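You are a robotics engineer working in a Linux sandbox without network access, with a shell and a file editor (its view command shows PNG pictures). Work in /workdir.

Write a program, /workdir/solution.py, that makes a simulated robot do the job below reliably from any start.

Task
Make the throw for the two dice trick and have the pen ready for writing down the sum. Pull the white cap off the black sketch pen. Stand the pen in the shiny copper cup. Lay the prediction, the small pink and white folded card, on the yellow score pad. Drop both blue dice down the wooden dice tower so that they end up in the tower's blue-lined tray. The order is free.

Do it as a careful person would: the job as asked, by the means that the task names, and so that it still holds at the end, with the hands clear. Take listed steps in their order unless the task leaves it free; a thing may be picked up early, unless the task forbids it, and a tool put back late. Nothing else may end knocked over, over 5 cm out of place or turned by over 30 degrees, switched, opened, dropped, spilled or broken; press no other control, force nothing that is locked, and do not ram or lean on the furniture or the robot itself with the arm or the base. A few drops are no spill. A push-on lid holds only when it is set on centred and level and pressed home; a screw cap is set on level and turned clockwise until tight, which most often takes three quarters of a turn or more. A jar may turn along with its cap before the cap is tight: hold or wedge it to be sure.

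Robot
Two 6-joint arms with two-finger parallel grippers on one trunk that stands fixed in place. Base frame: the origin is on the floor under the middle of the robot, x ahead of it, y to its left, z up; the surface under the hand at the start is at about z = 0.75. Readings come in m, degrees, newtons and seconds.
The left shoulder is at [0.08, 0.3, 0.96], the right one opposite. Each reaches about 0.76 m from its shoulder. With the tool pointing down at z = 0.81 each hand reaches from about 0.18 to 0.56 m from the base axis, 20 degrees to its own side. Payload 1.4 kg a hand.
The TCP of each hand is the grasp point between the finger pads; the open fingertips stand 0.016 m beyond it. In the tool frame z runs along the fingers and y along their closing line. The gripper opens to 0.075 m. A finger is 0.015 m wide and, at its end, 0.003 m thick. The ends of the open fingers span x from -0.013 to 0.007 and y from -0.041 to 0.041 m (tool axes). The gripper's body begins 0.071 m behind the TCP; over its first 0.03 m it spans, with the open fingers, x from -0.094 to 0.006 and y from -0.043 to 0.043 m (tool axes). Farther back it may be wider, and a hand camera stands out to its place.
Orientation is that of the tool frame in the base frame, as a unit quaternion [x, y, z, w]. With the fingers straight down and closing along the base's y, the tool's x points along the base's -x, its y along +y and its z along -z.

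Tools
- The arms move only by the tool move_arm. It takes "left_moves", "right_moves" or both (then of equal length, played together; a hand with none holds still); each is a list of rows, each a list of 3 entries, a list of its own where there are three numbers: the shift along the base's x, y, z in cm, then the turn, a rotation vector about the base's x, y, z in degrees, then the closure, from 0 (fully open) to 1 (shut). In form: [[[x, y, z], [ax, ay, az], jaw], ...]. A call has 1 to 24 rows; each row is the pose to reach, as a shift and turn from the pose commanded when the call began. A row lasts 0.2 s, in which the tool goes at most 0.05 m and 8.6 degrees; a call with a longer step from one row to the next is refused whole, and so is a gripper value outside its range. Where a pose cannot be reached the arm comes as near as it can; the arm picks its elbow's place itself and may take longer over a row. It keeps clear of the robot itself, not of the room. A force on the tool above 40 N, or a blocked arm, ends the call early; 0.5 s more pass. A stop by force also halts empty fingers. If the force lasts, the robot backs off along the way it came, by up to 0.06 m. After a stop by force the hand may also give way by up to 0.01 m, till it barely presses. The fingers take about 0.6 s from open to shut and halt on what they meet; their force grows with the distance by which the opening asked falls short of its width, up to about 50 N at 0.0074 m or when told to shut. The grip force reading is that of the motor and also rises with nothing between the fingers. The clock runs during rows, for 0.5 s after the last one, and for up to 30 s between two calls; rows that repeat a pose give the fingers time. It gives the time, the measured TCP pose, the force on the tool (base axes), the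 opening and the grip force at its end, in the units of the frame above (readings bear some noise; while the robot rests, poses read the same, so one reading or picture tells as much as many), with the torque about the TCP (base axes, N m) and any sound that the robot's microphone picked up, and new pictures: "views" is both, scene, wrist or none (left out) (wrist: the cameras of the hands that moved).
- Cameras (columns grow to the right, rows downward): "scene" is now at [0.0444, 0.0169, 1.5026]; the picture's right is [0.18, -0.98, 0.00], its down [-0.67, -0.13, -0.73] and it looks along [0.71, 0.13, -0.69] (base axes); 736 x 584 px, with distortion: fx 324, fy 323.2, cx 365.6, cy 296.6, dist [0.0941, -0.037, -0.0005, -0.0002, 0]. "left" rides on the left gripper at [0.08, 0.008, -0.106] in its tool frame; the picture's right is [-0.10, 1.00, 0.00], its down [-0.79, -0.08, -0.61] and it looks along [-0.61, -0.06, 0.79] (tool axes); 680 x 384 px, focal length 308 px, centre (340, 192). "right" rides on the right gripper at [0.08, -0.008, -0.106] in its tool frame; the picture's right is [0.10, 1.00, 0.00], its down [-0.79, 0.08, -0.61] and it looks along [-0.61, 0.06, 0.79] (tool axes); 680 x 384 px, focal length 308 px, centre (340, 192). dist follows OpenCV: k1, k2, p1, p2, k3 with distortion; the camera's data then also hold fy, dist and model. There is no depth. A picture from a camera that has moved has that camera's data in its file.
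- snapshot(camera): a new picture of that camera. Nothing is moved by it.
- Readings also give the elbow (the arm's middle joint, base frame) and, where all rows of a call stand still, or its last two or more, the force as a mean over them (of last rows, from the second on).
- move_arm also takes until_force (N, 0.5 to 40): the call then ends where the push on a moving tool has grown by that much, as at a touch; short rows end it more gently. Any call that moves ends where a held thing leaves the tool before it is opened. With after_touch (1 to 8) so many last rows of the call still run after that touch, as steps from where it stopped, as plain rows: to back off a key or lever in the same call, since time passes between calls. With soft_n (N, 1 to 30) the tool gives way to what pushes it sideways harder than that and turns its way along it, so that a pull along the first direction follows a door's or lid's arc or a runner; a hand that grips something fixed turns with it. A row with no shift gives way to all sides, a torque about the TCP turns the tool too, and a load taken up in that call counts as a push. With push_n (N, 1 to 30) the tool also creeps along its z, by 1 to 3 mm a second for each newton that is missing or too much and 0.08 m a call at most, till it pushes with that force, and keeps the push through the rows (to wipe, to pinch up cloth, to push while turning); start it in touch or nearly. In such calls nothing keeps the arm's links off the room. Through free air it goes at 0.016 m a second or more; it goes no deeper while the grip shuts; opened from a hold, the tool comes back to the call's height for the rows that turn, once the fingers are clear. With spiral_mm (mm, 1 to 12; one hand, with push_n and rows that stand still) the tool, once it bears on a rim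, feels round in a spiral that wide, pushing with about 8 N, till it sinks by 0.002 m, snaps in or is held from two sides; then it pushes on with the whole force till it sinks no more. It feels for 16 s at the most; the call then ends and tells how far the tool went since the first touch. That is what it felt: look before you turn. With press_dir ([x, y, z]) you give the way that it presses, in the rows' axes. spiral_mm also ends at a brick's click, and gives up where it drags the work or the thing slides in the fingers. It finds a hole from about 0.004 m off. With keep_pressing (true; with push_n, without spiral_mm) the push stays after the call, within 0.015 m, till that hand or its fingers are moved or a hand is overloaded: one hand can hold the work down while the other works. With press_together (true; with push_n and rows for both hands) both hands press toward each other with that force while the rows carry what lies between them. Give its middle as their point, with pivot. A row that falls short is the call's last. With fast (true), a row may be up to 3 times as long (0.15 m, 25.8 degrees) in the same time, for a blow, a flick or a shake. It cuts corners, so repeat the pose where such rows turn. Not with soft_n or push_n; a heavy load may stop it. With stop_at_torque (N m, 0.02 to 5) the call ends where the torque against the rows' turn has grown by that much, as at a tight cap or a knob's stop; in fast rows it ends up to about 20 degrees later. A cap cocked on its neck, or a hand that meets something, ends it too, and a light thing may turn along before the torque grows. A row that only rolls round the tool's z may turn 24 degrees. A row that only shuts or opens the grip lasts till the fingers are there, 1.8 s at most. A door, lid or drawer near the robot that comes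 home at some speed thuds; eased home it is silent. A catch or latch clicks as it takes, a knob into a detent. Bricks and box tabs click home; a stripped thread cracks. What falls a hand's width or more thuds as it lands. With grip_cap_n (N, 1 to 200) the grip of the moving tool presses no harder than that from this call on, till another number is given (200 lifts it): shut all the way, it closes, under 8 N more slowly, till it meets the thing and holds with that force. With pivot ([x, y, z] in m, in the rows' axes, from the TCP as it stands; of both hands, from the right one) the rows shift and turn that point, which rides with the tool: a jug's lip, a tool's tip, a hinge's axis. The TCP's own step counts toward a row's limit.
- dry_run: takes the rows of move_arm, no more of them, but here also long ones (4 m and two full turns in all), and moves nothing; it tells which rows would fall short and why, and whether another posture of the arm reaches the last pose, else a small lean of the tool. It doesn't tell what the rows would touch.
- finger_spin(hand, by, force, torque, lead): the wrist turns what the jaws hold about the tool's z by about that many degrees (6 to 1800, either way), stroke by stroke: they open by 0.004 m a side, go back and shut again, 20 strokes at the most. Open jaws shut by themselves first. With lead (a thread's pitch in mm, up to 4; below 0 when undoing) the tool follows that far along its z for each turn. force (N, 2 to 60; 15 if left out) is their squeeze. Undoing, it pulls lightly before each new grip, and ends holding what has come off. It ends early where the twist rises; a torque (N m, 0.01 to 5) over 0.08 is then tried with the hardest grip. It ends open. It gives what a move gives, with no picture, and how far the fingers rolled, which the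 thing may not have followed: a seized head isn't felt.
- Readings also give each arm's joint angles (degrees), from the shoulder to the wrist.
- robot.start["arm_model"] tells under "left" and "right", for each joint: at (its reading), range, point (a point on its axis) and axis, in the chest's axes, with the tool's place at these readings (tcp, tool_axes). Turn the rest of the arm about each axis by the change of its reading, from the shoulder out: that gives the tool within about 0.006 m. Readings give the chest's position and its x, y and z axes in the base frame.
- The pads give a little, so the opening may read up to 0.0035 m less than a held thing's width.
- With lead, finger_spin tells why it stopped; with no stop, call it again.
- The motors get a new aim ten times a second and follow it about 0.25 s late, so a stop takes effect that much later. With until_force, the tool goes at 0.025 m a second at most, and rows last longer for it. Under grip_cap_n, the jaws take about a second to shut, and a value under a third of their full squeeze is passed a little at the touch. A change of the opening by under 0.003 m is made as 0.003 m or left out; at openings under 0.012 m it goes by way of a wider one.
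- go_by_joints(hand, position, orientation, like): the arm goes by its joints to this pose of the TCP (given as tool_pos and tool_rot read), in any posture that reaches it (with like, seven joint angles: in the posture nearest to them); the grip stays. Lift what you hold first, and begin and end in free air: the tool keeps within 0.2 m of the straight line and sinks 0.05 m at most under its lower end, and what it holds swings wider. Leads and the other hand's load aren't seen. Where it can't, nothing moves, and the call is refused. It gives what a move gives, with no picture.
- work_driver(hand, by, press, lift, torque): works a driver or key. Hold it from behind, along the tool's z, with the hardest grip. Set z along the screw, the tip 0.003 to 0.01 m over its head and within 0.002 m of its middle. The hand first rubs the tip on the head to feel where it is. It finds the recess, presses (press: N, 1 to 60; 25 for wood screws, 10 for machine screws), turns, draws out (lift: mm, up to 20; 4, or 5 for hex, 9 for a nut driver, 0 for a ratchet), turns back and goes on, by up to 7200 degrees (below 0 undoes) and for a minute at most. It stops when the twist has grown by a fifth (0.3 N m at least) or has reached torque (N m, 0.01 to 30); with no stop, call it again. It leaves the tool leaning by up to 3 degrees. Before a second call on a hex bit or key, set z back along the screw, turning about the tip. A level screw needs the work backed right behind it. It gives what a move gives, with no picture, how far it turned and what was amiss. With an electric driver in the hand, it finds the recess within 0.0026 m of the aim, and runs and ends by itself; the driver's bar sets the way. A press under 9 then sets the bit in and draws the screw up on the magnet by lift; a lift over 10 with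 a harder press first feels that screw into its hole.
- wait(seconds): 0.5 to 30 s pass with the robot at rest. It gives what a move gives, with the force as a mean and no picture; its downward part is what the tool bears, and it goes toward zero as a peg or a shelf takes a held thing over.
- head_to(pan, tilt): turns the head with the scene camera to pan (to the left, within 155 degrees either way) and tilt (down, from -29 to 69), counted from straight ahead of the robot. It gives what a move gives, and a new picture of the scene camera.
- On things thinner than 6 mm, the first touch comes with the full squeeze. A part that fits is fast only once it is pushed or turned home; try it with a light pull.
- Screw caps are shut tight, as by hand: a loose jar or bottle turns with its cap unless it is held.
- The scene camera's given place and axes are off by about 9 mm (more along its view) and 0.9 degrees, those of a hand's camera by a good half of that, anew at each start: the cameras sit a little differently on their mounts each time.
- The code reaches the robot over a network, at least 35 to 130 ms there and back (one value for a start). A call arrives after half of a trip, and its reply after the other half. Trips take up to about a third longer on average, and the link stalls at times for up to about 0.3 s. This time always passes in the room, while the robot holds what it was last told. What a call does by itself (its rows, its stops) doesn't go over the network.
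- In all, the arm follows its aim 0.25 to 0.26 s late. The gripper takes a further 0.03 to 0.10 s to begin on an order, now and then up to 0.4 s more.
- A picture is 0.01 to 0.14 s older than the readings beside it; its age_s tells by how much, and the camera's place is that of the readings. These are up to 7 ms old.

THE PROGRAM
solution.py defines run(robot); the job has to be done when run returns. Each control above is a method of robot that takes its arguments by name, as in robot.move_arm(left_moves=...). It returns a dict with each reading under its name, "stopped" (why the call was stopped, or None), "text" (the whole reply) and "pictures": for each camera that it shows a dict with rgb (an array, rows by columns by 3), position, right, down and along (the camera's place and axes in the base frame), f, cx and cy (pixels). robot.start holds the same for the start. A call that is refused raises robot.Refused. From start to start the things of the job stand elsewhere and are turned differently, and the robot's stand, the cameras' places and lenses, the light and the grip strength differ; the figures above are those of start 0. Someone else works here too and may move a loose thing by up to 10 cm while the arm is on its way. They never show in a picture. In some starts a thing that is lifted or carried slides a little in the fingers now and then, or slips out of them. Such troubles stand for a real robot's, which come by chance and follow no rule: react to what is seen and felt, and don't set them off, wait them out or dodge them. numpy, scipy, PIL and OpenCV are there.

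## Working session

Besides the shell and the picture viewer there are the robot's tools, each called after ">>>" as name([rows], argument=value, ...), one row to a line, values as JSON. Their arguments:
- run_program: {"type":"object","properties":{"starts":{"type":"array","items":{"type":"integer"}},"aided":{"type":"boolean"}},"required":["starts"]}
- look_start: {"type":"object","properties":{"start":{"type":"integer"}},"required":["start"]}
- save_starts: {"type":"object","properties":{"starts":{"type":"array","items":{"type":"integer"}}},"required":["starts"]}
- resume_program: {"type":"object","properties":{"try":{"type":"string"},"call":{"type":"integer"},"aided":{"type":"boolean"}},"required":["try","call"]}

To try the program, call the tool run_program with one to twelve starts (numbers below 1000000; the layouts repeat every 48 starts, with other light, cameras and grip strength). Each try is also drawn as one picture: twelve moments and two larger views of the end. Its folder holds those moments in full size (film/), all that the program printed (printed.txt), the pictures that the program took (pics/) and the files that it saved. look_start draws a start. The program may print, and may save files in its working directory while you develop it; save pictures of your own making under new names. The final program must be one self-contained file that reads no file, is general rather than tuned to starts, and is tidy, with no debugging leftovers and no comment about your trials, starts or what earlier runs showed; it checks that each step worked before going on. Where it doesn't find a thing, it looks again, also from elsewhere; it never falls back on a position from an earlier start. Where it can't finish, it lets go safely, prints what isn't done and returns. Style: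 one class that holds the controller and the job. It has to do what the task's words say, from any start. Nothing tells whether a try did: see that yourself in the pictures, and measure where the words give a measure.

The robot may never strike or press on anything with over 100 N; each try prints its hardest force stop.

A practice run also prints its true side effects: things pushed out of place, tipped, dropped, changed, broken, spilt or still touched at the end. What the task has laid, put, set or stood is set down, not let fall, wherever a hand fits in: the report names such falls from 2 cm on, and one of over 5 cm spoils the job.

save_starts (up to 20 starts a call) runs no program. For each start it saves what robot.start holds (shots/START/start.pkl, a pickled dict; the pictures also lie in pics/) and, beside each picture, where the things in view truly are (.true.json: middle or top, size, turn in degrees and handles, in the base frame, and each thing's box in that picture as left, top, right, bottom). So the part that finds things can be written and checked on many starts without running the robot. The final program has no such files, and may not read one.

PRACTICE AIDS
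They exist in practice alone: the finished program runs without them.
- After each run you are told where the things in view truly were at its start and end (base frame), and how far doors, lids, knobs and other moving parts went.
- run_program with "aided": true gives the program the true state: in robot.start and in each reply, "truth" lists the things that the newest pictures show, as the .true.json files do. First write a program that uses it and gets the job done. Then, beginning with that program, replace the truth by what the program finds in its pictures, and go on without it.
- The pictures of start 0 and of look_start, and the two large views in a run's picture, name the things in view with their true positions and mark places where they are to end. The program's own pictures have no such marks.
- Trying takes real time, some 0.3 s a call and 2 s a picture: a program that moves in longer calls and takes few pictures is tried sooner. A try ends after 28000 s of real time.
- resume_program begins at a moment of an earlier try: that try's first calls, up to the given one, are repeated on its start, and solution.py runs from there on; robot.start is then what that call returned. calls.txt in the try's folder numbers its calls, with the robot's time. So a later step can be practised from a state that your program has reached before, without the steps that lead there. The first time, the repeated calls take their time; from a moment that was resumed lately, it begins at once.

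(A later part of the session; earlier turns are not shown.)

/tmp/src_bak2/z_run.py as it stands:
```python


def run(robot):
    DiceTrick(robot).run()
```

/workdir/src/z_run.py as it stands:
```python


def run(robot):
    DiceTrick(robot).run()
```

>>> run_program(starts=[9600,9601,9603,9604,9607,9609,9610,9612], aided=false)

```text
start 9600: the program ran to its end; ended at 510 s after 206 calls; force stops 0; side effects: none; picture: runs/034_start9600/film.png
truly, at the start (base frame, m): black sketch pen middle [0.445, 0.144, 0.755], turned -85.0 degrees; copper cup top [0.396, 0.354, 0.754], turned -2.0 degrees; folded card middle [0.582, 0.338, 0.75], turned 8.0 degrees; score pad middle [0.733, 0.208, 0.754], turned -98.0 degrees; blue die middle [0.531, 0.08, 0.759], turned -82.0 degrees; dice tower middle [0.635, -0.199, 0.865], turned -105.0 degrees; blue die middle [0.721, 0.028, 0.759], turned 0.0 degrees; conjuring cup middle [0.396, 0.354, 0.79], turned -2.0 degrees; pen cap middle [0.44, 0.201, 0.755], turned -85.0 degrees; folded card leaf middle [0.583, 0.331, 0.764], turned to 0.3 degrees (shut -50.0, open 120.0); paper drawer middle [0.529, -0.5, 0.643], slid to 0.0 (shut 0.0, open 0.3); dice drawer middle [0.529, 0.6, 0.643], slid to 0.0 (shut 0.0, open 0.3)
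truly, at the end (base frame, m): black sketch pen middle [0.407, 0.333, 0.814], turned 121.0 degrees; copper cup top [0.396, 0.354, 0.754], turned -2.0 degrees; score pad middle [0.733, 0.208, 0.754], turned -98.0 degrees; blue die middle [0.599, -0.222, 0.765], turned 129.0 degrees; dice tower middle [0.635, -0.199, 0.865], turned -105.0 degrees; blue die middle [0.533, -0.199, 0.765], turned -40.0 degrees; conjuring cup middle [0.396, 0.354, 0.79], turned -2.0 degrees; dice tray middle [0.445, 0.785, 0.769], turned -88.0 degrees
truly, parts that move: folded card leaf turns from -50 (shut) to 120 (open) degrees: 0.3 at the start, -0.7 to 3.6 on the way, 1 at the end; paper drawer slides from 0 (shut) to 300 (open) mm: 0 at the start, 0 to 0 on the way, 0 at the end; dice drawer slides from 0 (shut) to 300 (open) mm: 0 at the start, 0 to 0 on the way, 0 at the end; card box tongue turns from 0 (shut) to 95 (open) degrees: -7 at the start, -7 to -7 on the way, -7 at the end; card box flap turns from 0 (shut) to 90 (open) degrees: 37 at the start, 37 to 37 on the way, 37 at the end; card box right tab turns from 90 (shut) to 95 (open) degrees: 80 at the start, 80 to 80 on the way, 80 at the end; number nine tile turns from 0 (shut) to 118 (open) degrees: -0 at the start, -0 to -0 on the way, -0 at the end; number eight tile turns from 0 (shut) to 118 (open) degrees: -0 at the start, -0 to -0 on the way, -0 at the end
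Setback: the card has been moved
Done: both dice down the tower, into its tray
Done: the card on the pad
Done: the cap off the pen and the pen in the cup

start 9601: the program ran to its end; ended at 684 s after 271 calls; force stops 0; side effects: none; picture: runs/034_start9601/film.png
truly, at the start (base frame, m): black sketch pen middle [0.395, 0.044, 0.755], turned -85.0 degrees; copper cup top [0.523, 0.268, 0.754], turned 41.0 degrees; folded card middle [0.425, 0.218, 0.75], turned -178.0 degrees; score pad middle [0.648, 0.022, 0.754], turned -123.0 degrees; blue die middle [0.395, -0.07, 0.759], turned 75.0 degrees; dice tower middle [0.677, -0.336, 0.865], turned 23.0 degrees; blue die middle [0.715, -0.148, 0.759], turned -17.0 degrees; folded card leaf middle [0.425, 0.225, 0.764], turned to 0.3 degrees (shut -50.0, open 120.0); conjuring cup middle [0.523, 0.268, 0.79], turned 41.0 degrees; pen cap middle [0.39, 0.101, 0.755], turned -85.0 degrees; dice drawer middle [0.479, 0.5, 0.643], slid to 0.0 (shut 0.0, open 0.3); white die middle [0.585, 0.595, 0.758], turned -40.0 degrees; dice tray middle [0.395, 0.685, 0.769], turned -88.0 degrees; white die middle [0.615, 0.65, 0.758], turned -110.0 degrees
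truly, at the end (base frame, m): black sketch pen middle [0.522, 0.269, 0.818], turned -120.0 degrees; copper cup top [0.523, 0.268, 0.754], turned 41.0 degrees; folded card middle [0.636, 0.017, 0.758], turned 129.0 degrees; score pad middle [0.648, 0.022, 0.754], turned -123.0 degrees; blue die middle [0.66, -0.393, 0.765], turned -62.0 degrees; dice tower middle [0.677, -0.336, 0.865], turned 23.0 degrees; blue die middle [1.004, -0.722, 0.759], turned 130.0 degrees; dice tray middle [0.395, 0.685, 0.769], turned -88.0 degrees; paper drawer middle [0.479, -0.6, 0.643], slid to 0.0 (shut 0.0, open 0.3); white die middle [0.55, 0.65, 0.758], turned -78.0 degrees; dice drawer middle [0.479, 0.5, 0.643], slid to 0.0 (shut 0.0, open 0.3)
truly, parts that move: folded card leaf turns from -50 (shut) to 120 (open) degrees: 0.3 at the start, 0.3 to 5.7 on the way, 0.7 at the end; dice drawer slides from 0 (shut) to 300 (open) mm: 0 at the start, 0 to 0 on the way, 0 at the end; paper drawer slides from 0 (shut) to 300 (open) mm: 0 at the start, 0 to 0 on the way, 0 at the end; card box tongue turns from 0 (shut) to 95 (open) degrees: -7 at the start, -7 to -7 on the way, -7 at the end; card box flap turns from 0 (shut) to 90 (open) degrees: 37 at the start, 37 to 37 on the way, 37 at the end; dice cage turns from 0 (shut) to 180 (open) degrees: 0 at the start, 0 to 0 on the way, 0 at the end; card box right tab turns from 90 (shut) to 95 (open) degrees: 80 at the start, 80 to 80 on the way, 80 at the end; number nine tile turns from 0 (shut) to 118 (open) degrees: -0 at the start, -0 to -0 on the way, -0 at the end
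Setback: no hand reaches the first die
Setback: no hand reaches the first die
Setback: no hand reaches the first die
Setback: no hand reaches the first die
Setback: no hand reaches the first die
Setback: no hand reaches the first die
Setback: no hand reaches the first die
Setback: no hand reaches the first die
NOT done: both dice down the tower, into its tray
Done: the card on the pad
Done: the cap off the pen and the pen in the cup

start 9603: the program ran to its end; ended at 417 s after 173 calls; force stops 0; side effects: none; picture: runs/034_start9603/film.png
truly, at the start (base frame, m): black sketch pen middle [0.395, 0.094, 0.755], turned -85.0 degrees; copper cup top [0.444, 0.274, 0.754], turned -100.0 degrees; folded card middle [0.53, 0.216, 0.75], turned -170.0 degrees; score pad middle [0.664, 0.194, 0.754], turned 114.0 degrees; blue die middle [0.427, -0.042, 0.759], turned -93.0 degrees; dice tower middle [0.546, -0.247, 0.865], turned -133.0 degrees; blue die middle [0.56, 0.069, 0.759], turned -114.0 degrees; conjuring cup middle [0.444, 0.274, 0.79], turned -100.0 degrees; folded card leaf middle [0.529, 0.223, 0.764], turned to 0.3 degrees (shut -50.0, open 120.0); pen cap middle [0.39, 0.151, 0.755], turned -85.0 degrees; paper drawer middle [0.479, -0.55, 0.643], slid to 0.0 (shut 0.0, open 0.3); dice drawer middle [0.479, 0.55, 0.643], slid to 0.0 (shut 0.0, open 0.3); white die middle [0.585, 0.645, 0.758], turned -40.0 degrees
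truly, at the end (base frame, m): black sketch pen middle [0.443, 0.278, 0.818], turned 100.0 degrees; copper cup top [0.444, 0.274, 0.754], turned -100.0 degrees; folded card middle [0.662, 0.197, 0.758], turned 130.0 degrees; score pad middle [0.664, 0.194, 0.754], turned 114.0 degrees; blue die middle [0.5, -0.223, 0.765], turned -43.0 degrees; dice tower middle [0.546, -0.247, 0.865], turned -133.0 degrees; blue die middle [0.493, -0.174, 0.765], turned -39.0 degrees; dice tray middle [0.395, 0.735, 0.769], turned -88.0 degrees; conjuring cup middle [0.444, 0.274, 0.79], turned -100.0 degrees
truly, parts that move: folded card leaf turns from -50 (shut) to 120 (open) degrees: 0.3 at the start, 0.1 to 0.9 on the way, 0.5 at the end; paper drawer slides from 0 (shut) to 300 (open) mm: 0 at the start, 0 to 0 on the way, 0 at the end; dice drawer slides from 0 (shut) to 300 (open) mm: 0 at the start, 0 to 0 on the way, 0 at the end; card box tongue turns from 0 (shut) to 95 (open) degrees: -7 at the start, -7 to -7 on the way, -7 at the end; card box flap turns from 0 (shut) to 90 (open) degrees: 37 at the start, 37 to 37 on the way, 37 at the end
Done: both dice down the tower, into its tray
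Done: the card on the pad
Done: the cap off the pen and the pen in the cup

start 9604: the program ran to its end; ended at 419 s after 172 calls; force stops 0; side effects: none; picture: runs/034_start9604/film.png
truly, at the start (base frame, m): black sketch pen middle [0.345, 0.144, 0.755], turned -85.0 degrees; copper cup top [0.365, 0.37, 0.754], turned -45.0 degrees; folded card middle [0.444, 0.37, 0.75], turned 93.0 degrees; score pad middle [0.63, 0.17, 0.754], turned -108.0 degrees; blue die middle [0.494, -0.049, 0.759], turned -162.0 degrees; dice tower middle [0.566, -0.239, 0.865], turned -38.0 degrees; blue die middle [0.514, 0.031, 0.759], turned 93.0 degrees; conjuring cup middle [0.365, 0.37, 0.79], turned -45.0 degrees; folded card leaf middle [0.451, 0.371, 0.764], turned to 0.3 degrees (shut -50.0, open 120.0); pen cap middle [0.34, 0.201, 0.755], turned -85.0 degrees; paper drawer middle [0.429, -0.5, 0.643], slid to 0.0 (shut 0.0, open 0.3); card box tongue middle [0.794, -0.186, 0.769], turned to -7.0 degrees (shut 0.0, open 95.0); card box flap middle [0.793, -0.185, 0.758], turned to 37.0 degrees (shut 0.0, open 90.0)
truly, at the end (base frame, m): black sketch pen middle [0.367, 0.394, 0.814], turned -100.0 degrees; copper cup top [0.365, 0.37, 0.754], turned -45.0 degrees; folded card middle [0.609, 0.171, 0.758], turned 101.0 degrees; score pad middle [0.63, 0.17, 0.754], turned -108.0 degrees; blue die middle [0.514, -0.264, 0.765], turned 82.0 degrees; dice tower middle [0.566, -0.239, 0.865], turned -38.0 degrees; blue die middle [0.525, -0.324, 0.765], turned -110.0 degrees; conjuring cup middle [0.365, 0.37, 0.79], turned -45.0 degrees; dice tray middle [0.345, 0.785, 0.769], turned -88.0 degrees; coin middle [0.46, -0.75, 0.751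], turned -90.0 degrees; dice drawer middle [0.429, 0.6, 0.643], slid to 0.0 (shut 0.0, open 0.3); paper drawer middle [0.429, -0.5, 0.643], slid to 0.0 (shut 0.0, open 0.3); coin middle [0.485, -0.722, 0.751], turned -10.0 degrees; coin middle [0.472, -0.782, 0.751], turned -50.0 degrees; white die middle [0.5, 0.75, 0.758], turned -78.0 degrees; white die middle [0.535, 0.695, 0.758], turned -40.0 degrees
truly, parts that move: folded card leaf turns from -50 (shut) to 120 (open) degrees: 0.3 at the start, 0.3 to 1.8 on the way, 1.1 at the end; paper drawer slides from 0 (shut) to 300 (open) mm: 0 at the start, 0 to 0 on the way, 0 at the end; card box tongue turns from 0 (shut) to 95 (open) degrees: -7 at the start, -7 to -7 on the way, -7 at the end; card box flap turns from 0 (shut) to 90 (open) degrees: 37 at the start, 37 to 37 on the way, 37 at the end; dice drawer slides from 0 (shut) to 300 (open) mm: 0 at the start, 0 to 0 on the way, 0 at the end
Done: both dice down the tower, into its tray
Done: the card on the pad
Done: the cap off the pen and the pen in the cup

start 9607: the program ran to its end; ended at 415 s after 176 calls; force stops 0; side effects: none; picture: runs/034_start9607/film.png
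truly, at the start (base frame, m): black sketch pen middle [0.395, 0.144, 0.755], turned -85.0 degrees; folded card middle [0.513, 0.369, 0.75], turned 49.0 degrees; score pad middle [0.617, 0.191, 0.754], turned -147.0 degrees; blue die middle [0.381, 0.002, 0.759], turned 88.0 degrees; dice tower middle [0.61, -0.076, 0.865], turned -69.0 degrees; blue die middle [0.649, 0.075, 0.759], turned 141.0 degrees; conjuring cup middle [0.326, 0.344, 0.79], turned 88.0 degrees; pen cap middle [0.39, 0.201, 0.755], turned -85.0 degrees; folded card leaf middle [0.518, 0.364, 0.764], turned to 0.3 degrees (shut -50.0, open 120.0); paper drawer middle [0.479, -0.5, 0.643], slid to 0.0 (shut 0.0, open 0.3)
truly, at the end (base frame, m): black sketch pen middle [0.324, 0.344, 0.818], turned -98.0 degrees; copper cup top [0.326, 0.344, 0.754], turned 88.0 degrees; folded card middle [0.615, 0.215, 0.758], turned -4.0 degrees; score pad middle [0.617, 0.191, 0.754], turned -147.0 degrees; blue die middle [0.549, -0.098, 0.765], turned -48.0 degrees; dice tower middle [0.61, -0.076, 0.865], turned -69.0 degrees; blue die middle [0.519, -0.097, 0.765], turned -3.0 degrees; conjuring cup middle [0.326, 0.344, 0.79], turned 88.0 degrees; dice tray middle [0.395, 0.785, 0.769], turned -88.0 degrees; pen cap middle [0.327, 0.195, 0.755], turned -140.0 degrees
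truly, parts that move: folded card leaf turns from -50 (shut) to 120 (open) degrees: 0.3 at the start, -0.5 to 0.8 on the way, 0.8 at the end; paper drawer slides from 0 (shut) to 300 (open) mm: 0 at the start, 0 to 0 on the way, 0 at the end; card box tongue turns from 0 (shut) to 95 (open) degrees: -7 at the start, -7 to -7 on the way, -7 at the end; card box flap turns from 0 (shut) to 90 (open) degrees: 37 at the start, 37 to 37 on the way, 37 at the end; card box right tab turns from 90 (shut) to 95 (open) degrees: 80 at the start, 80 to 80 on the way, 80 at the end; dice cage turns from 0 (shut) to 180 (open) degrees: 0 at the start, 0 to 0 on the way, 0 at the end; dice drawer slides from 0 (shut) to 300 (open) mm: 0 at the start, 0 to 0 on the way, 0 at the end; number nine tile turns from 0 (shut) to 118 (open) degrees: -0 at the start, -0 to -0 on the way, -0 at the end
Done: both dice down the tower, into its tray
Done: the card on the pad
Done: the cap off the pen and the pen in the cup

start 9609: the program ran to its end; ended at 498 s after 204 calls; force stops 0; side effects: none; picture: runs/034_start9609/film.png
truly, at the start (base frame, m): black sketch pen middle [0.345, 0.144, 0.755], turned -85.0 degrees; folded card middle [0.457, 0.293, 0.75], turned -50.0 degrees; score pad middle [0.654, 0.107, 0.754], turned 137.0 degrees; blue die middle [0.459, 0.159, 0.759], turned 101.0 degrees; dice tower middle [0.503, -0.29, 0.865], turned -136.0 degrees; blue die middle [0.502, 0.05, 0.759], turned -105.0 degrees; folded card leaf middle [0.452, 0.289, 0.764], turned to 0.3 degrees (shut -50.0, open 120.0); conjuring cup middle [0.301, 0.359, 0.79], turned 77.0 degrees; pen cap middle [0.34, 0.201, 0.755], turned -85.0 degrees; paper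 drawer middle [0.429, -0.5, 0.643], slid to 0.0 (shut 0.0, open 0.3)
truly, at the end (base frame, m): black sketch pen middle [0.299, 0.357, 0.818], turned -102.0 degrees; copper cup top [0.301, 0.359, 0.754], turned 77.0 degrees; folded card middle [0.668, 0.134, 0.758], turned -2.0 degrees; score pad middle [0.654, 0.107, 0.754], turned 137.0 degrees; blue die middle [0.431, -0.226, 0.765], turned 72.0 degrees; dice tower middle [0.503, -0.29, 0.865], turned -136.0 degrees; blue die middle [0.441, -0.265, 0.765], turned -36.0 degrees; conjuring cup middle [0.301, 0.359, 0.79], turned 77.0 degrees; dice tray middle [0.345, 0.785, 0.769], turned -88.0 degrees; dice drawer middle [0.429, 0.6, 0.643], slid to 0.0 (shut 0.0, open 0.3); coin middle [0.46, -0.75, 0.751], turned -90.0 degrees; paper drawer middle [0.429, -0.5, 0.643], slid to 0.0 (shut 0.0, open 0.3); white die middle [0.5, 0.75, 0.758], turned -78.0 degrees; coin middle [0.485, -0.722, 0.751], turned -10.0 degrees; white die middle [0.535, 0.695, 0.758], turned -40.0 degrees
truly, parts that move: folded card leaf turns from -50 (shut) to 120 (open) degrees: 0.3 at the start, 0.3 to 4.7 on the way, 0.6 at the end; paper drawer slides from 0 (shut) to 300 (open) mm: 0 at the start, 0 to 0 on the way, 0 at the end; dice drawer slides from 0 (shut) to 300 (open) mm: 0 at the start, 0 to 0 on the way, 0 at the end; card box tongue turns from 0 (shut) to 95 (open) degrees: -7 at the start, -7 to -7 on the way, -7 at the end; card box flap turns from 0 (shut) to 90 (open) degrees: 37 at the start, 37 to 37 on the way, 37 at the end; card box right tab turns from 90 (shut) to 95 (open) degrees: 80 at the start, 80 to 80 on the way, 80 at the end; dice cage turns from 0 (shut) to 180 (open) degrees: 0 at the start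, 0 to 0 on the way, 0 at the end; number nine tile turns from 0 (shut) to 118 (open) degrees: -0 at the start, -0 to -0 on the way, -0 at the end
Done: both dice down the tower, into its tray
Done: the card on the pad
Done: the cap off the pen and the pen in the cup

start 9610: the program ran to its end; ended at 650 s after 249 calls; force stops 0; side effects: die on the floor; picture: runs/034_start9610/film.png
truly, at the start (base frame, m): black sketch pen middle [0.345, 0.094, 0.755], turned -85.0 degrees; folded card middle [0.496, 0.291, 0.75], turned -71.0 degrees; score pad middle [0.538, 0.067, 0.754], turned -72.0 degrees; blue die middle [0.398, -0.063, 0.759], turned -93.0 degrees; dice tower middle [0.513, -0.266, 0.865], turned -128.0 degrees; blue die middle [0.657, 0.02, 0.759], turned 118.0 degrees; conjuring cup middle [0.304, 0.322, 0.79], turned 8.0 degrees; folded card leaf middle [0.489, 0.289, 0.764], turned to 0.3 degrees (shut -50.0, open 120.0); pen cap middle [0.34, 0.151, 0.755], turned -85.0 degrees; dice drawer middle [0.429, 0.55, 0.643], slid to 0.0 (shut 0.0, open 0.3); card box tongue middle [0.794, -0.236, 0.769], turned to -7.0 degrees (shut 0.0, open 95.0); card box flap middle [0.793, -0.235, 0.758], turned to 37.0 degrees (shut 0.0, open 90.0); card box middle [0.824, -0.277, 0.76], turned -144.0 degrees
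truly, at the end (base frame, m): black sketch pen middle [0.302, 0.322, 0.818], turned -121.0 degrees; copper cup top [0.304, 0.322, 0.754], turned 8.0 degrees; folded card middle [0.534, 0.078, 0.758], turned -1.0 degrees; score pad middle [0.538, 0.067, 0.754], turned -72.0 degrees; blue die middle [0.495, -0.294, 0.765], turned -122.0 degrees; dice tower middle [0.513, -0.266, 0.865], turned -128.0 degrees; conjuring cup middle [0.304, 0.322, 0.79], turned 8.0 degrees; dice tray middle [0.345, 0.735, 0.769], turned -88.0 degrees; dice drawer middle [0.429, 0.55, 0.643], slid to 0.0 (shut 0.0, open 0.3); paper drawer middle [0.429, -0.55, 0.643], slid to 0.0 (shut 0.0, open 0.3); white die middle [0.5, 0.7, 0.758], turned -78.0 degrees; white die middle [0.535, 0.645, 0.758], turned -40.0 degrees; coin middle [0.46, -0.8, 0.751], turned -90.0 degrees; coin middle [0.485, -0.772, 0.751], turned -10.0 degrees
truly, parts that move: folded card leaf turns from -50 (shut) to 120 (open) degrees: 0.3 at the start, 0.2 to 1.1 on the way, 1.1 at the end; dice drawer slides from 0 (shut) to 300 (open) mm: 0 at the start, 0 to 0 on the way, 0 at the end; card box tongue turns from 0 (shut) to 95 (open) degrees: -7 at the start, -7 to -7 on the way, -7 at the end; card box flap turns from 0 (shut) to 90 (open) degrees: 37 at the start, 37 to 37 on the way, 37 at the end; paper drawer slides from 0 (shut) to 300 (open) mm: 0 at the start, 0 to 0 on the way, 0 at the end; number nine tile turns from 0 (shut) to 118 (open) degrees: -0 at the start, -0 to -0 on the way, -0 at the end; card box right tab turns from 90 (shut) to 95 (open) degrees: 80 at the start, 80 to 80 on the way, 80 at the end; dice cage turns from 0 (shut) to 180 (open) degrees: 0 at the start, 0 to 0 on the way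, 0 at the end
Setback: the first die is nowhere to be seen
Setback: the first die is nowhere to be seen
NOT done: both dice down the tower, into its tray
Done: the card on the pad
Done: the cap off the pen and the pen in the cup

start 9612: the program ran to its end; ended at 459 s after 193 calls; force stops 0; side effects: none; picture: runs/034_start9612/film.png
truly, at the start (base frame, m): black sketch pen middle [0.345, 0.094, 0.755], turned -85.0 degrees; folded card middle [0.378, 0.356, 0.75], turned 126.0 degrees; score pad middle [0.549, 0.103, 0.754], turned -80.0 degrees; blue die middle [0.458, -0.128, 0.759], turned -160.0 degrees; dice tower middle [0.467, -0.302, 0.865], turned -60.0 degrees; blue die middle [0.642, -0.134, 0.759], turned -80.0 degrees; folded card leaf middle [0.384, 0.361, 0.764], turned to 0.3 degrees (shut -50.0, open 120.0); conjuring cup middle [0.309, 0.246, 0.79], turned 50.0 degrees; pen cap middle [0.34, 0.151, 0.755], turned -85.0 degrees; dice drawer middle [0.429, 0.55, 0.643], slid to 0.0 (shut 0.0, open 0.3); paper drawer middle [0.429, -0.55, 0.643], slid to 0.0 (shut 0.0, open 0.3); white die middle [0.535, 0.645, 0.758], turned -40.0 degrees
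truly, at the end (base frame, m): black sketch pen middle [0.33, 0.255, 0.814], turned -140.0 degrees; copper cup top [0.309, 0.246, 0.754], turned 50.0 degrees; folded card middle [0.537, 0.112, 0.758], turned 10.0 degrees; score pad middle [0.549, 0.103, 0.754], turned -80.0 degrees; blue die middle [0.378, -0.331, 0.765], turned -69.0 degrees; dice tower middle [0.467, -0.302, 0.865], turned -60.0 degrees; blue die middle [0.474, -0.317, 0.765], turned 0.0 degrees; dice tray middle [0.345, 0.735, 0.769], turned -88.0 degrees; conjuring cup middle [0.309, 0.246, 0.79], turned 50.0 degrees; dice drawer middle [0.429, 0.55, 0.643], slid to 0.0 (shut 0.0, open 0.3); paper drawer middle [0.429, -0.55, 0.643], slid to 0.0 (shut 0.0, open 0.3); white die middle [0.5, 0.7, 0.758], turned -78.0 degrees; white die middle [0.535, 0.645, 0.758], turned -40.0 degrees
truly, parts that move: folded card leaf turns from -50 (shut) to 120 (open) degrees: 0.3 at the start, -1.7 to 9 on the way, 0.7 at the end; dice drawer slides from 0 (shut) to 300 (open) mm: 0 at the start, 0 to 0 on the way, 0 at the end; paper drawer slides from 0 (shut) to 300 (open) mm: 0 at the start, 0 to 0 on the way, 0 at the end; card box tongue turns from 0 (shut) to 95 (open) degrees: -7 at the start, -7 to -7 on the way, -7 at the end; card box flap turns from 0 (shut) to 90 (open) degrees: 37 at the start, 37 to 37 on the way, 37 at the end; card box right tab turns from 90 (shut) to 95 (open) degrees: 80 at the start, 80 to 80 on the way, 80 at the end
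Setback: the card has been moved
Done: both dice down the tower, into its tray
Done: the card on the pad
Done: the cap off the pen and the pen in the cup
```

```bash
cd /workdir; ls; ls dev; wc -l src/*.py; cat dev/build.sh; ls runs | tail -30
```

```text
__pycache__
dev
pics
runs
shots
solution.py
src
start0
view
__pycache__
build.sh
c_cup.py
camerr.py
dsim.py
dsim2.py
ed.py
exp1.py
exp10.py
exp11.py
exp12.py
exp13.py
exp14.py
exp2.py
exp3.py
exp4.py
exp5.py
exp6.py
exp7.py
exp8.py
exp9.py
exp_base.py
featt.py
fing.pkl
fing0.py
fit0.py
fit1.py
kin.py
lg.sh
load.py
mk.sh
mock.py
mont.py
reach.py
rec.py
reg0.py
summ.py
t_body.py
t_body2.py
t_body3.py
t_card.py
t_card2.py
t_count.py
t_cup.py
t_d2.py
t_drop.py
t_esc.py
t_find.py
t_fing.py
t_pad.py
t_plan.py
t_rod.py
t_slide.py
t_sup.py
util.py
v.py
   67 src/a_head.py
  210 src/b_geom.py
  192 src/c_vision.py
  279 src/d_things.py
  299 src/e_core.py
  170 src/f_motion.py
  446 src/g_skills.py
    4 src/z_run.py
 1667 total
#!/bin/bash
# usage: build.sh [extra dev files]; concatenates the sources
cd /workdir; cat src/[a-y]_*.py > /tmp/core.py
if [ $# -eq 0 ]; then cat /tmp/core.py src/z_run.py > solution.py; else cat /tmp/core.py dev/rec.py "$@" > solution.py; fi
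python3 -m py_compile solution.py
030_start2418
030_start24824
030_start3710
030_start871
030_start96150
031_start4803
031_start4805
031_start4809
031_start4810
031_start4813
031_start4816
031_start820
031_start972
032_start9602
032_start9605
032_start9606
032_start9608
032_start9611
032_start9614
032_start9616
032_start9619
033_start9602
034_start9600
034_start9601
034_start9603
034_start9604
034_start9607
034_start9609
034_start9610
034_start9612
```

```bash
cd /workdir; cat src/a_head.py src/b_geom.py
```

```text
"""Two dice trick: dice down the tower, card on the pad, pen uncapped and stood in the cup.

The arms and cameras are only roughly calibrated, so every hand picture is matched against the
head camera's picture of the mottled table top. That refines a model of the joint and mount errors,
and all things and poses are then handled in one true frame (metres, degrees).
"""
from collections import Counter, namedtuple
from contextlib import suppress
from itertools import product

import cv2
import numpy as np
from scipy.optimize import least_squares
from scipy.sparse.csgraph import dijkstra
from scipy.spatial.distance import cdist
from scipy.spatial.transform import Rotation

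HANDS = ("left", "right")
SIDE = {"left": 1, "right": -1}
TABLE = 0.75
MOST_STEPS, MOST_SETBACKS = 30, 8
UP = np.array([0.0, 0.0, 1.0])

# The arm: six joints, from the shoulder to the wrist.
UPPER_ARM, FOREARM, WRIST, ELBOW_BEND = 0.264, 0.2522, 0.074, 13.76
WRIST_TO_TCP = np.array([0.044, 0.0, 0.1663])
JOINT_LOW = np.array([-140.0, -84.0, 31.0, -85.0, 6.0, -114.0])
JOINT_HIGH = np.array([140.0, 114.0, 168.0, 85.0, 174.0, 114.0])
JOINT_FRICTION = np.array([0.15, 0.6, 0.4, 0.25, 0.28, 0.28])
JOINT_PLAY = np.array([0.15, 0.12, 0.15, 0.25, 0.25, 0.3])
JOINT_SWEEP = np.radians([0.55, 0.55, 0.45, 0.25, 0.18, 0.11])
PARKED = np.array([-70.0, 4.0, 104.0, 66.0, 90.0, 0.0])
FULL_OPENING = 0.075
FINGERTIP = np.array([(0.006, 0.0, 0.0155), (-0.005, 0.0, 0.015)])
PINCH, PINCH_IN_AIR = np.array([0.001, 0.0, 0.01]), np.array([-0.001, 0.0, 0.006])
SIGHT = np.array([-0.42, 0.0, 0.91])
HOVER = 0.05
MARGIN = 0.004
TRUNK = [(np.array([0.0, 0.0, 0.8]), np.eye(3), np.array([0.17, 0.45, 0.078]), 0.0),
         (np.array([0.0, 0.0, 1.2]), np.eye(3), 0.4 * UP, 0.08),
         (np.array([0.06, 0.3, 0.91]), np.eye(3), 0.09 * UP, 0.07),
         (np.array([0.06, -0.3, 0.91]), np.eye(3), 0.09 * UP, 0.07)]

# Expected size of the calibration errors. Head: turn and shift of its camera. Each arm: joint
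# zeros, sag under torque, play under gravity, turn and shift of its camera.
HEAD_ERROR = [0.6, 0.6, 0.6, 0.005, 0.005, 0.012]
ARM_ERROR = [0.8, 0.8, 0.8, 2.0, 2.0, 3.5, 0.05, 0.08, 0.3, 0.3, 0.15, 0.15,
             0.35, 0.35, 0.35, 0.0035, 0.0035, 0.007]
ERROR_SIZE = np.array(HEAD_ERROR + ARM_ERROR + ARM_ERROR)
ERROR_PART = {"scene": slice(0, 6), "left": slice(6, 24), "right": slice(24, 42)}

# The map of the table top.
MAP_CORNER, MAP_CELL, MAP_SHAPE = np.array([0.16, -0.72]), 0.002, (420, 720)
CLUTTER_HEIGHT = 0.03
SEARCH_SPOTS = [np.array([x, y, TABLE]) for x, y in ((0.42, 0.36), (0.66, 0.36), (0.68, 0.1), (0.42, 0.1),
                                                     (0.42, -0.16), (0.66, -0.16), (0.68, -0.42), (0.42, -0.42))]

# The things. Like a pose of the TCP, a place is a point and axes; its point is level with the underside.
DIE = 0.018
CUP_RIM, CUP_FOOT, CUP_HEIGHT, CUP_FLOOR = 0.039, 0.022, 0.081, 0.004
PAD_HALF, PAD_BINDING, PAD_HEIGHT = (0.0525, 0.065), 0.018, 0.008
CARD_HALF, LEAF_LENGTH, LEAF_SLOPE = (0.022, 0.0145), 0.029, 60.0
PEN_LENGTH, PEN_RADIUS, BARREL_END = 0.128, 0.004, 0.104
CAP_LENGTH, CAP_RADIUS = 0.034, 0.005
TRAY_HALF, TRAY_HEIGHT, TRAY_FLOOR, TRAY_WALL = (0.056, 0.135), 0.03, 0.008, 0.008
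SHAFT_MIDDLE, SHAFT_HALF, SHAFT_HEIGHT = 0.079, 0.048, 0.23
BAFFLE_END = np.array([0.0, 0.089, 0.18])


# ---------------------------------------------------------------------------- geometry

def rot_x(degrees):
    c, s = np.cos(np.radians(degrees)), np.sin(np.radians(degrees))
    return np.array([[1, 0, 0], [0, c, -s], [0, s, c]])


def rot_y(degrees):
    c, s = np.cos(np.radians(degrees)), np.sin(np.radians(degrees))
    return np.array([[c, 0, s], [0, 1, 0], [-s, 0, c]])


def rot_z(degrees):
    c, s = np.cos(np.radians(degrees)), np.sin(np.radians(degrees))
    return np.array([[c, -s, 0], [s, c, 0], [0, 0, 1]])


def rot_vector(vector):
    return cv2.Rodrigues(np.radians(vector))[0]


def turn_between(before, after):
    """Rotation vector, in degrees about the base's axes, from one orientation to another."""
    return Rotation.from_matrix(after @ before.T).as_rotvec(degrees=True)


def wrap(degrees, period=360.0):
    return (degrees + period / 2) % period - period / 2


def heading_of(vector):
    return np.degrees(np.arctan2(vector[1], vector[0]))


def length(vector):
    return float(np.linalg.norm(vector))


def placed(pose, points):
    return points @ pose[1].T + pose[0]


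def chain(outer, inner):
    return placed(outer, inner[0]), outer[1] @ inner[1]


def undo(pose):
    return -pose[0] @ pose[1], pose[1].T


def raised(pose, rise):
    return pose[0] + rise * UP, pose[1]


def drawn_back(pose, stroke):
    """A pose of the TCP shifted level, against the way that the fingers point."""
    return pose[0] - stroke * rot_z(heading_of(pose[1][:, 2]))[:, 0], pose[1]


def lying(point, heading, level=TABLE):
    return np.array([point[0], point[1], level]), rot_z(heading)


def first(option):
    return option[0]


def tool_axes(heading, tilt=0.0, roll=0.0):
    """Fingers tilted from straight down toward a heading; unrolled, they close level."""
    return rot_z(heading) @ rot_y(180.0 - tilt) @ rot_z(roll)


def arm_base(hand):
    return np.array([0.06, 0.3 * SIDE[hand], 0.96])


def range_from(hand, point):
    return length((point[:2] - arm_base(hand)[:2]))


def nearer_hand(point):
    return min(HANDS, key=lambda hand: range_from(hand, point))


def bearing_from(hand, point):
    return heading_of(point[:2] - arm_base(hand)[:2])


def arm_chain(hand, joints):
    """Shoulder, elbow, the two wrist joints, the axis of the second, the TCP and the tool's axes."""
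    side = SIDE[hand]
    swing = rot_z(-side * joints[0])
    shoulder = arm_base(hand) + 0.02 * swing[:, 0]
    elbow = shoulder + UPPER_ARM * swing @ rot_y(joints[1])[:, 2]
    pitch_joint = elbow + FOREARM * swing @ rot_y(joints[1] + joints[2] - ELBOW_BEND)[:, 2]
    pitched = swing @ rot_y(joints[1] + joints[2] + joints[3])
    yaw_joint = pitch_joint + WRIST * pitched[:, 2]
    axes = pitched @ rot_x(-side * (joints[4] - 90.0)) @ rot_z(-side * joints[5])
    return shoulder, elbow, pitch_joint, yaw_joint, -pitched[:, 0], yaw_joint + axes @ WRIST_TO_TCP, axes


def forward(hand, joints):
    return arm_chain(hand, joints)[-2:]


def inverse(hand, position, axes):
    """The joint angles for a pose of the TCP, or None where it is out of reach."""
    side = SIDE[hand]
    wrist = position - axes @ WRIST_TO_TCP - arm_base(hand)
    swing = heading_of(wrist)
    local = rot_z(-swing) @ axes
    pitch = np.degrees(np.arctan2(local[0, 2], local[2, 2])) % 360
    yaw = -np.degrees(np.arcsin(np.clip(local[1, 2], -1, 1)))
    roll = heading_of((rot_y(pitch) @ rot_x(yaw)).T @ local[:, 0])
    out = np.hypot(wrist[0], wrist[1]) - 0.02 - WRIST * np.sin(np.radians(pitch))
    up = wrist[2] - WRIST * np.cos(np.radians(pitch))
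    cosine = (out ** 2 + up ** 2 - UPPER_ARM ** 2 - FOREARM ** 2) / (2 * UPPER_ARM * FOREARM)
    if abs(cosine) > 1:
        return None
    bend = np.arccos(cosine)
    lift = np.degrees(np.arctan2(out, up) - np.arctan2(FOREARM * np.sin(bend), UPPER_ARM + FOREARM * cosine))
    elbow = np.degrees(bend) + ELBOW_BEND
    return np.array([-side * swing, lift, elbow, pitch - lift - elbow, 90.0 - side * yaw, -side * roll])


def solve(hand, position, axes):
    """The joint angles for a pose of the TCP, or None where they would leave their ranges."""
    joints = inverse(hand, position, axes)
    return joints if joints is not None and (JOINT_LOW < joints).all() and (joints < JOINT_HIGH).all() else None


def gravity_torques(hand, joints):
    """Rough torque of the arm's weight on the shoulder, the elbow and the first two wrist joints."""
    shoulder, elbow, pitch_joint, yaw_joint, yaw_axis, _, axes = arm_chain(hand, joints)
    centres = np.array([(shoulder + elbow) / 2, (elbow + pitch_joint) / 2, (pitch_joint + yaw_joint) / 2,
                        yaw_joint, yaw_joint + 0.06 * axes[:, 2]])
    weights = np.array([14.0, 10.0, 4.5, 4.0, 6.0])
    pitch_axis = rot_z(-SIDE[hand] * joints[0])[:, 1]
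    hinges = ((shoulder, pitch_axis, 0), (elbow, pitch_axis, 1), (pitch_joint, pitch_axis, 2),
              (yaw_joint, SIDE[hand] * yaw_axis, 4))
    levers = [(weights[link:] @ (centres[link:] - point), axis) for point, axis, link in hinges]
    return np.array([lever[0] * axis[1] - lever[1] * axis[0] for lever, axis in levers])


def joint_errors(errors, torques):
    """How far the joints truly stand from their readings."""
    offsets = errors[:6].copy()
    offsets[1:5] += (errors[6:10] + [0.04, 0.06, 0.15, 0.15]) * torques
    offsets[3:5] += (errors[10:12] + 0.1) * np.tanh(torques[2:] / 0.05)
    return offsets


def box(low, high):
    return np.array(list(product(*zip(low, high))), float)


def ring(radius, height, count=20):
    angles = np.linspace(0, 2 * np.pi, count, endpoint=False)
    return np.stack([radius * np.cos(angles), radius * np.sin(angles), np.full(count, height)], axis=1)


def finger_solids(opening):
    """Convex pieces of the fingers and the gripper's body, in the tool frame."""
    tip = [(6, 0, 15.5), (6, 3, 15.5), (-4, 0, 15), (-4, 3, 15)]
    waist = [(6, 0, -10), (6, 7.3, -10), (-29.5, 0, -10)]
    root = [(6, 23.5, -50), (6, 25, -70), (6, 0, -70), (-70, 0, -50), (-94, 0, -60), (-94, 25, -60)]
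    solids = [(np.array(piece) / 1000 + [0, opening / 2, 0]) * [1, side, 1]
              for side in (1, -1) for piece in (tip + waist, waist + root)]
    return solids + [box((-0.094, -0.05, -0.09), (0.006, 0.05, -0.064))]


def hand_spheres(opening, mount):
    """Spheres (x, y, z, radius) that cover the hand and its camera, in the tool frame."""
    finger = np.array([(5, 1.5, 14, 2), (-7, 1.5, 13, 3), (2, 3, 0, 4), (0, 5, -15, 6), (-2, 9, -32, 9),
                       (-5, 13, -55, 12), (-17, 3, 0, 4), (-28, 4, -15, 6), (-42, 7, -34, 9),
                       (-62, 10, -52, 11), (-84, 13, -65, 12), (-35, 13, -58, 13)]) / 1000
    finger = finger + [0, opening / 2, 0, 0]
    rail = [(x, y, -0.078, 0.016) for x in (-0.008, -0.044, -0.08) for y in (-0.03, 0.0, 0.03)]
    motors = [(-0.044, 0, -0.11, 0.032), (-0.044, 0, -0.165, 0.034), (-0.08, 0, -0.10, 0.018)]
    stalk = [(x, 0, -0.116, 0.008) for x in (0.0, 0.025, 0.05, 0.07)]
    camera = mount[0] + box((-0.011, -0.011, -0.023), (0.011, 0.011, -0.001)) @ mount[1]
    return np.vstack([finger, finger * [1, -1, 1, 1], rail, motors, stalk, np.c_[camera, np.full(8, 0.002)]])


def arm_spheres(hand, joints, on_hand):
    """Spheres that cover the arm from the elbow on, in the base frame; those on the hand come first."""
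    _, elbow, pitch_joint, yaw_joint, yaw_axis, position, axes = arm_chain(hand, joints)
    links = [(*(yaw_joint + 0.055 * yaw_axis), 0.04), (*pitch_joint, 0.045), (*elbow, 0.055)]
    links += [(*(elbow + share * (pitch_joint - elbow)), 0.042) for share in (0.25, 0.5, 0.75)]
    return np.vstack([np.c_[on_hand[:, :3] @ axes.T + position, on_hand[:, 3]], links])


def arm_solids(hand, joints):
    """Convex solids that cover the arm up to the gripper's body, in the base frame."""
    shoulder, elbow, pitch_joint, yaw_joint, yaw_axis, *pose = arm_chain(hand, joints)
    ball = np.vstack([ring(0.7, -0.7, 8), ring(1, 0, 12), ring(0.7, 0.7, 8), UP, -UP])
    links = ((shoulder, elbow, 0.07), (elbow, pitch_joint, 0.06), (pitch_joint, yaw_joint + 0.055 * yaw_axis, 0.052))
    on_hand = (box((-0.1, -0.045, -0.21), (0.0, 0.045, -0.08)), box((0.0, -0.025, -0.14), (0.105, 0.025, -0.095)))
    return ([np.vstack([start + radius * ball, end + radius * ball]) for start, end, radius in links] +
            [placed(pose, solid) for solid in on_hand])


def solid_distance(solid, points):
    """Distance of points from a block: centre, axes, half sizes and the radius round its z axis."""
    centre, axes, half, radius = solid
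    beyond = np.abs((points - centre) @ axes) - half
    flat = np.linalg.norm(np.maximum(beyond[:, :2], 0), axis=1) + np.minimum(beyond[:, :2].max(axis=1), 0) - radius
    return np.hypot(np.maximum(flat, 0), np.maximum(beyond[:, 2], 0)) + np.minimum(np.maximum(flat, beyond[:, 2]), 0)
```

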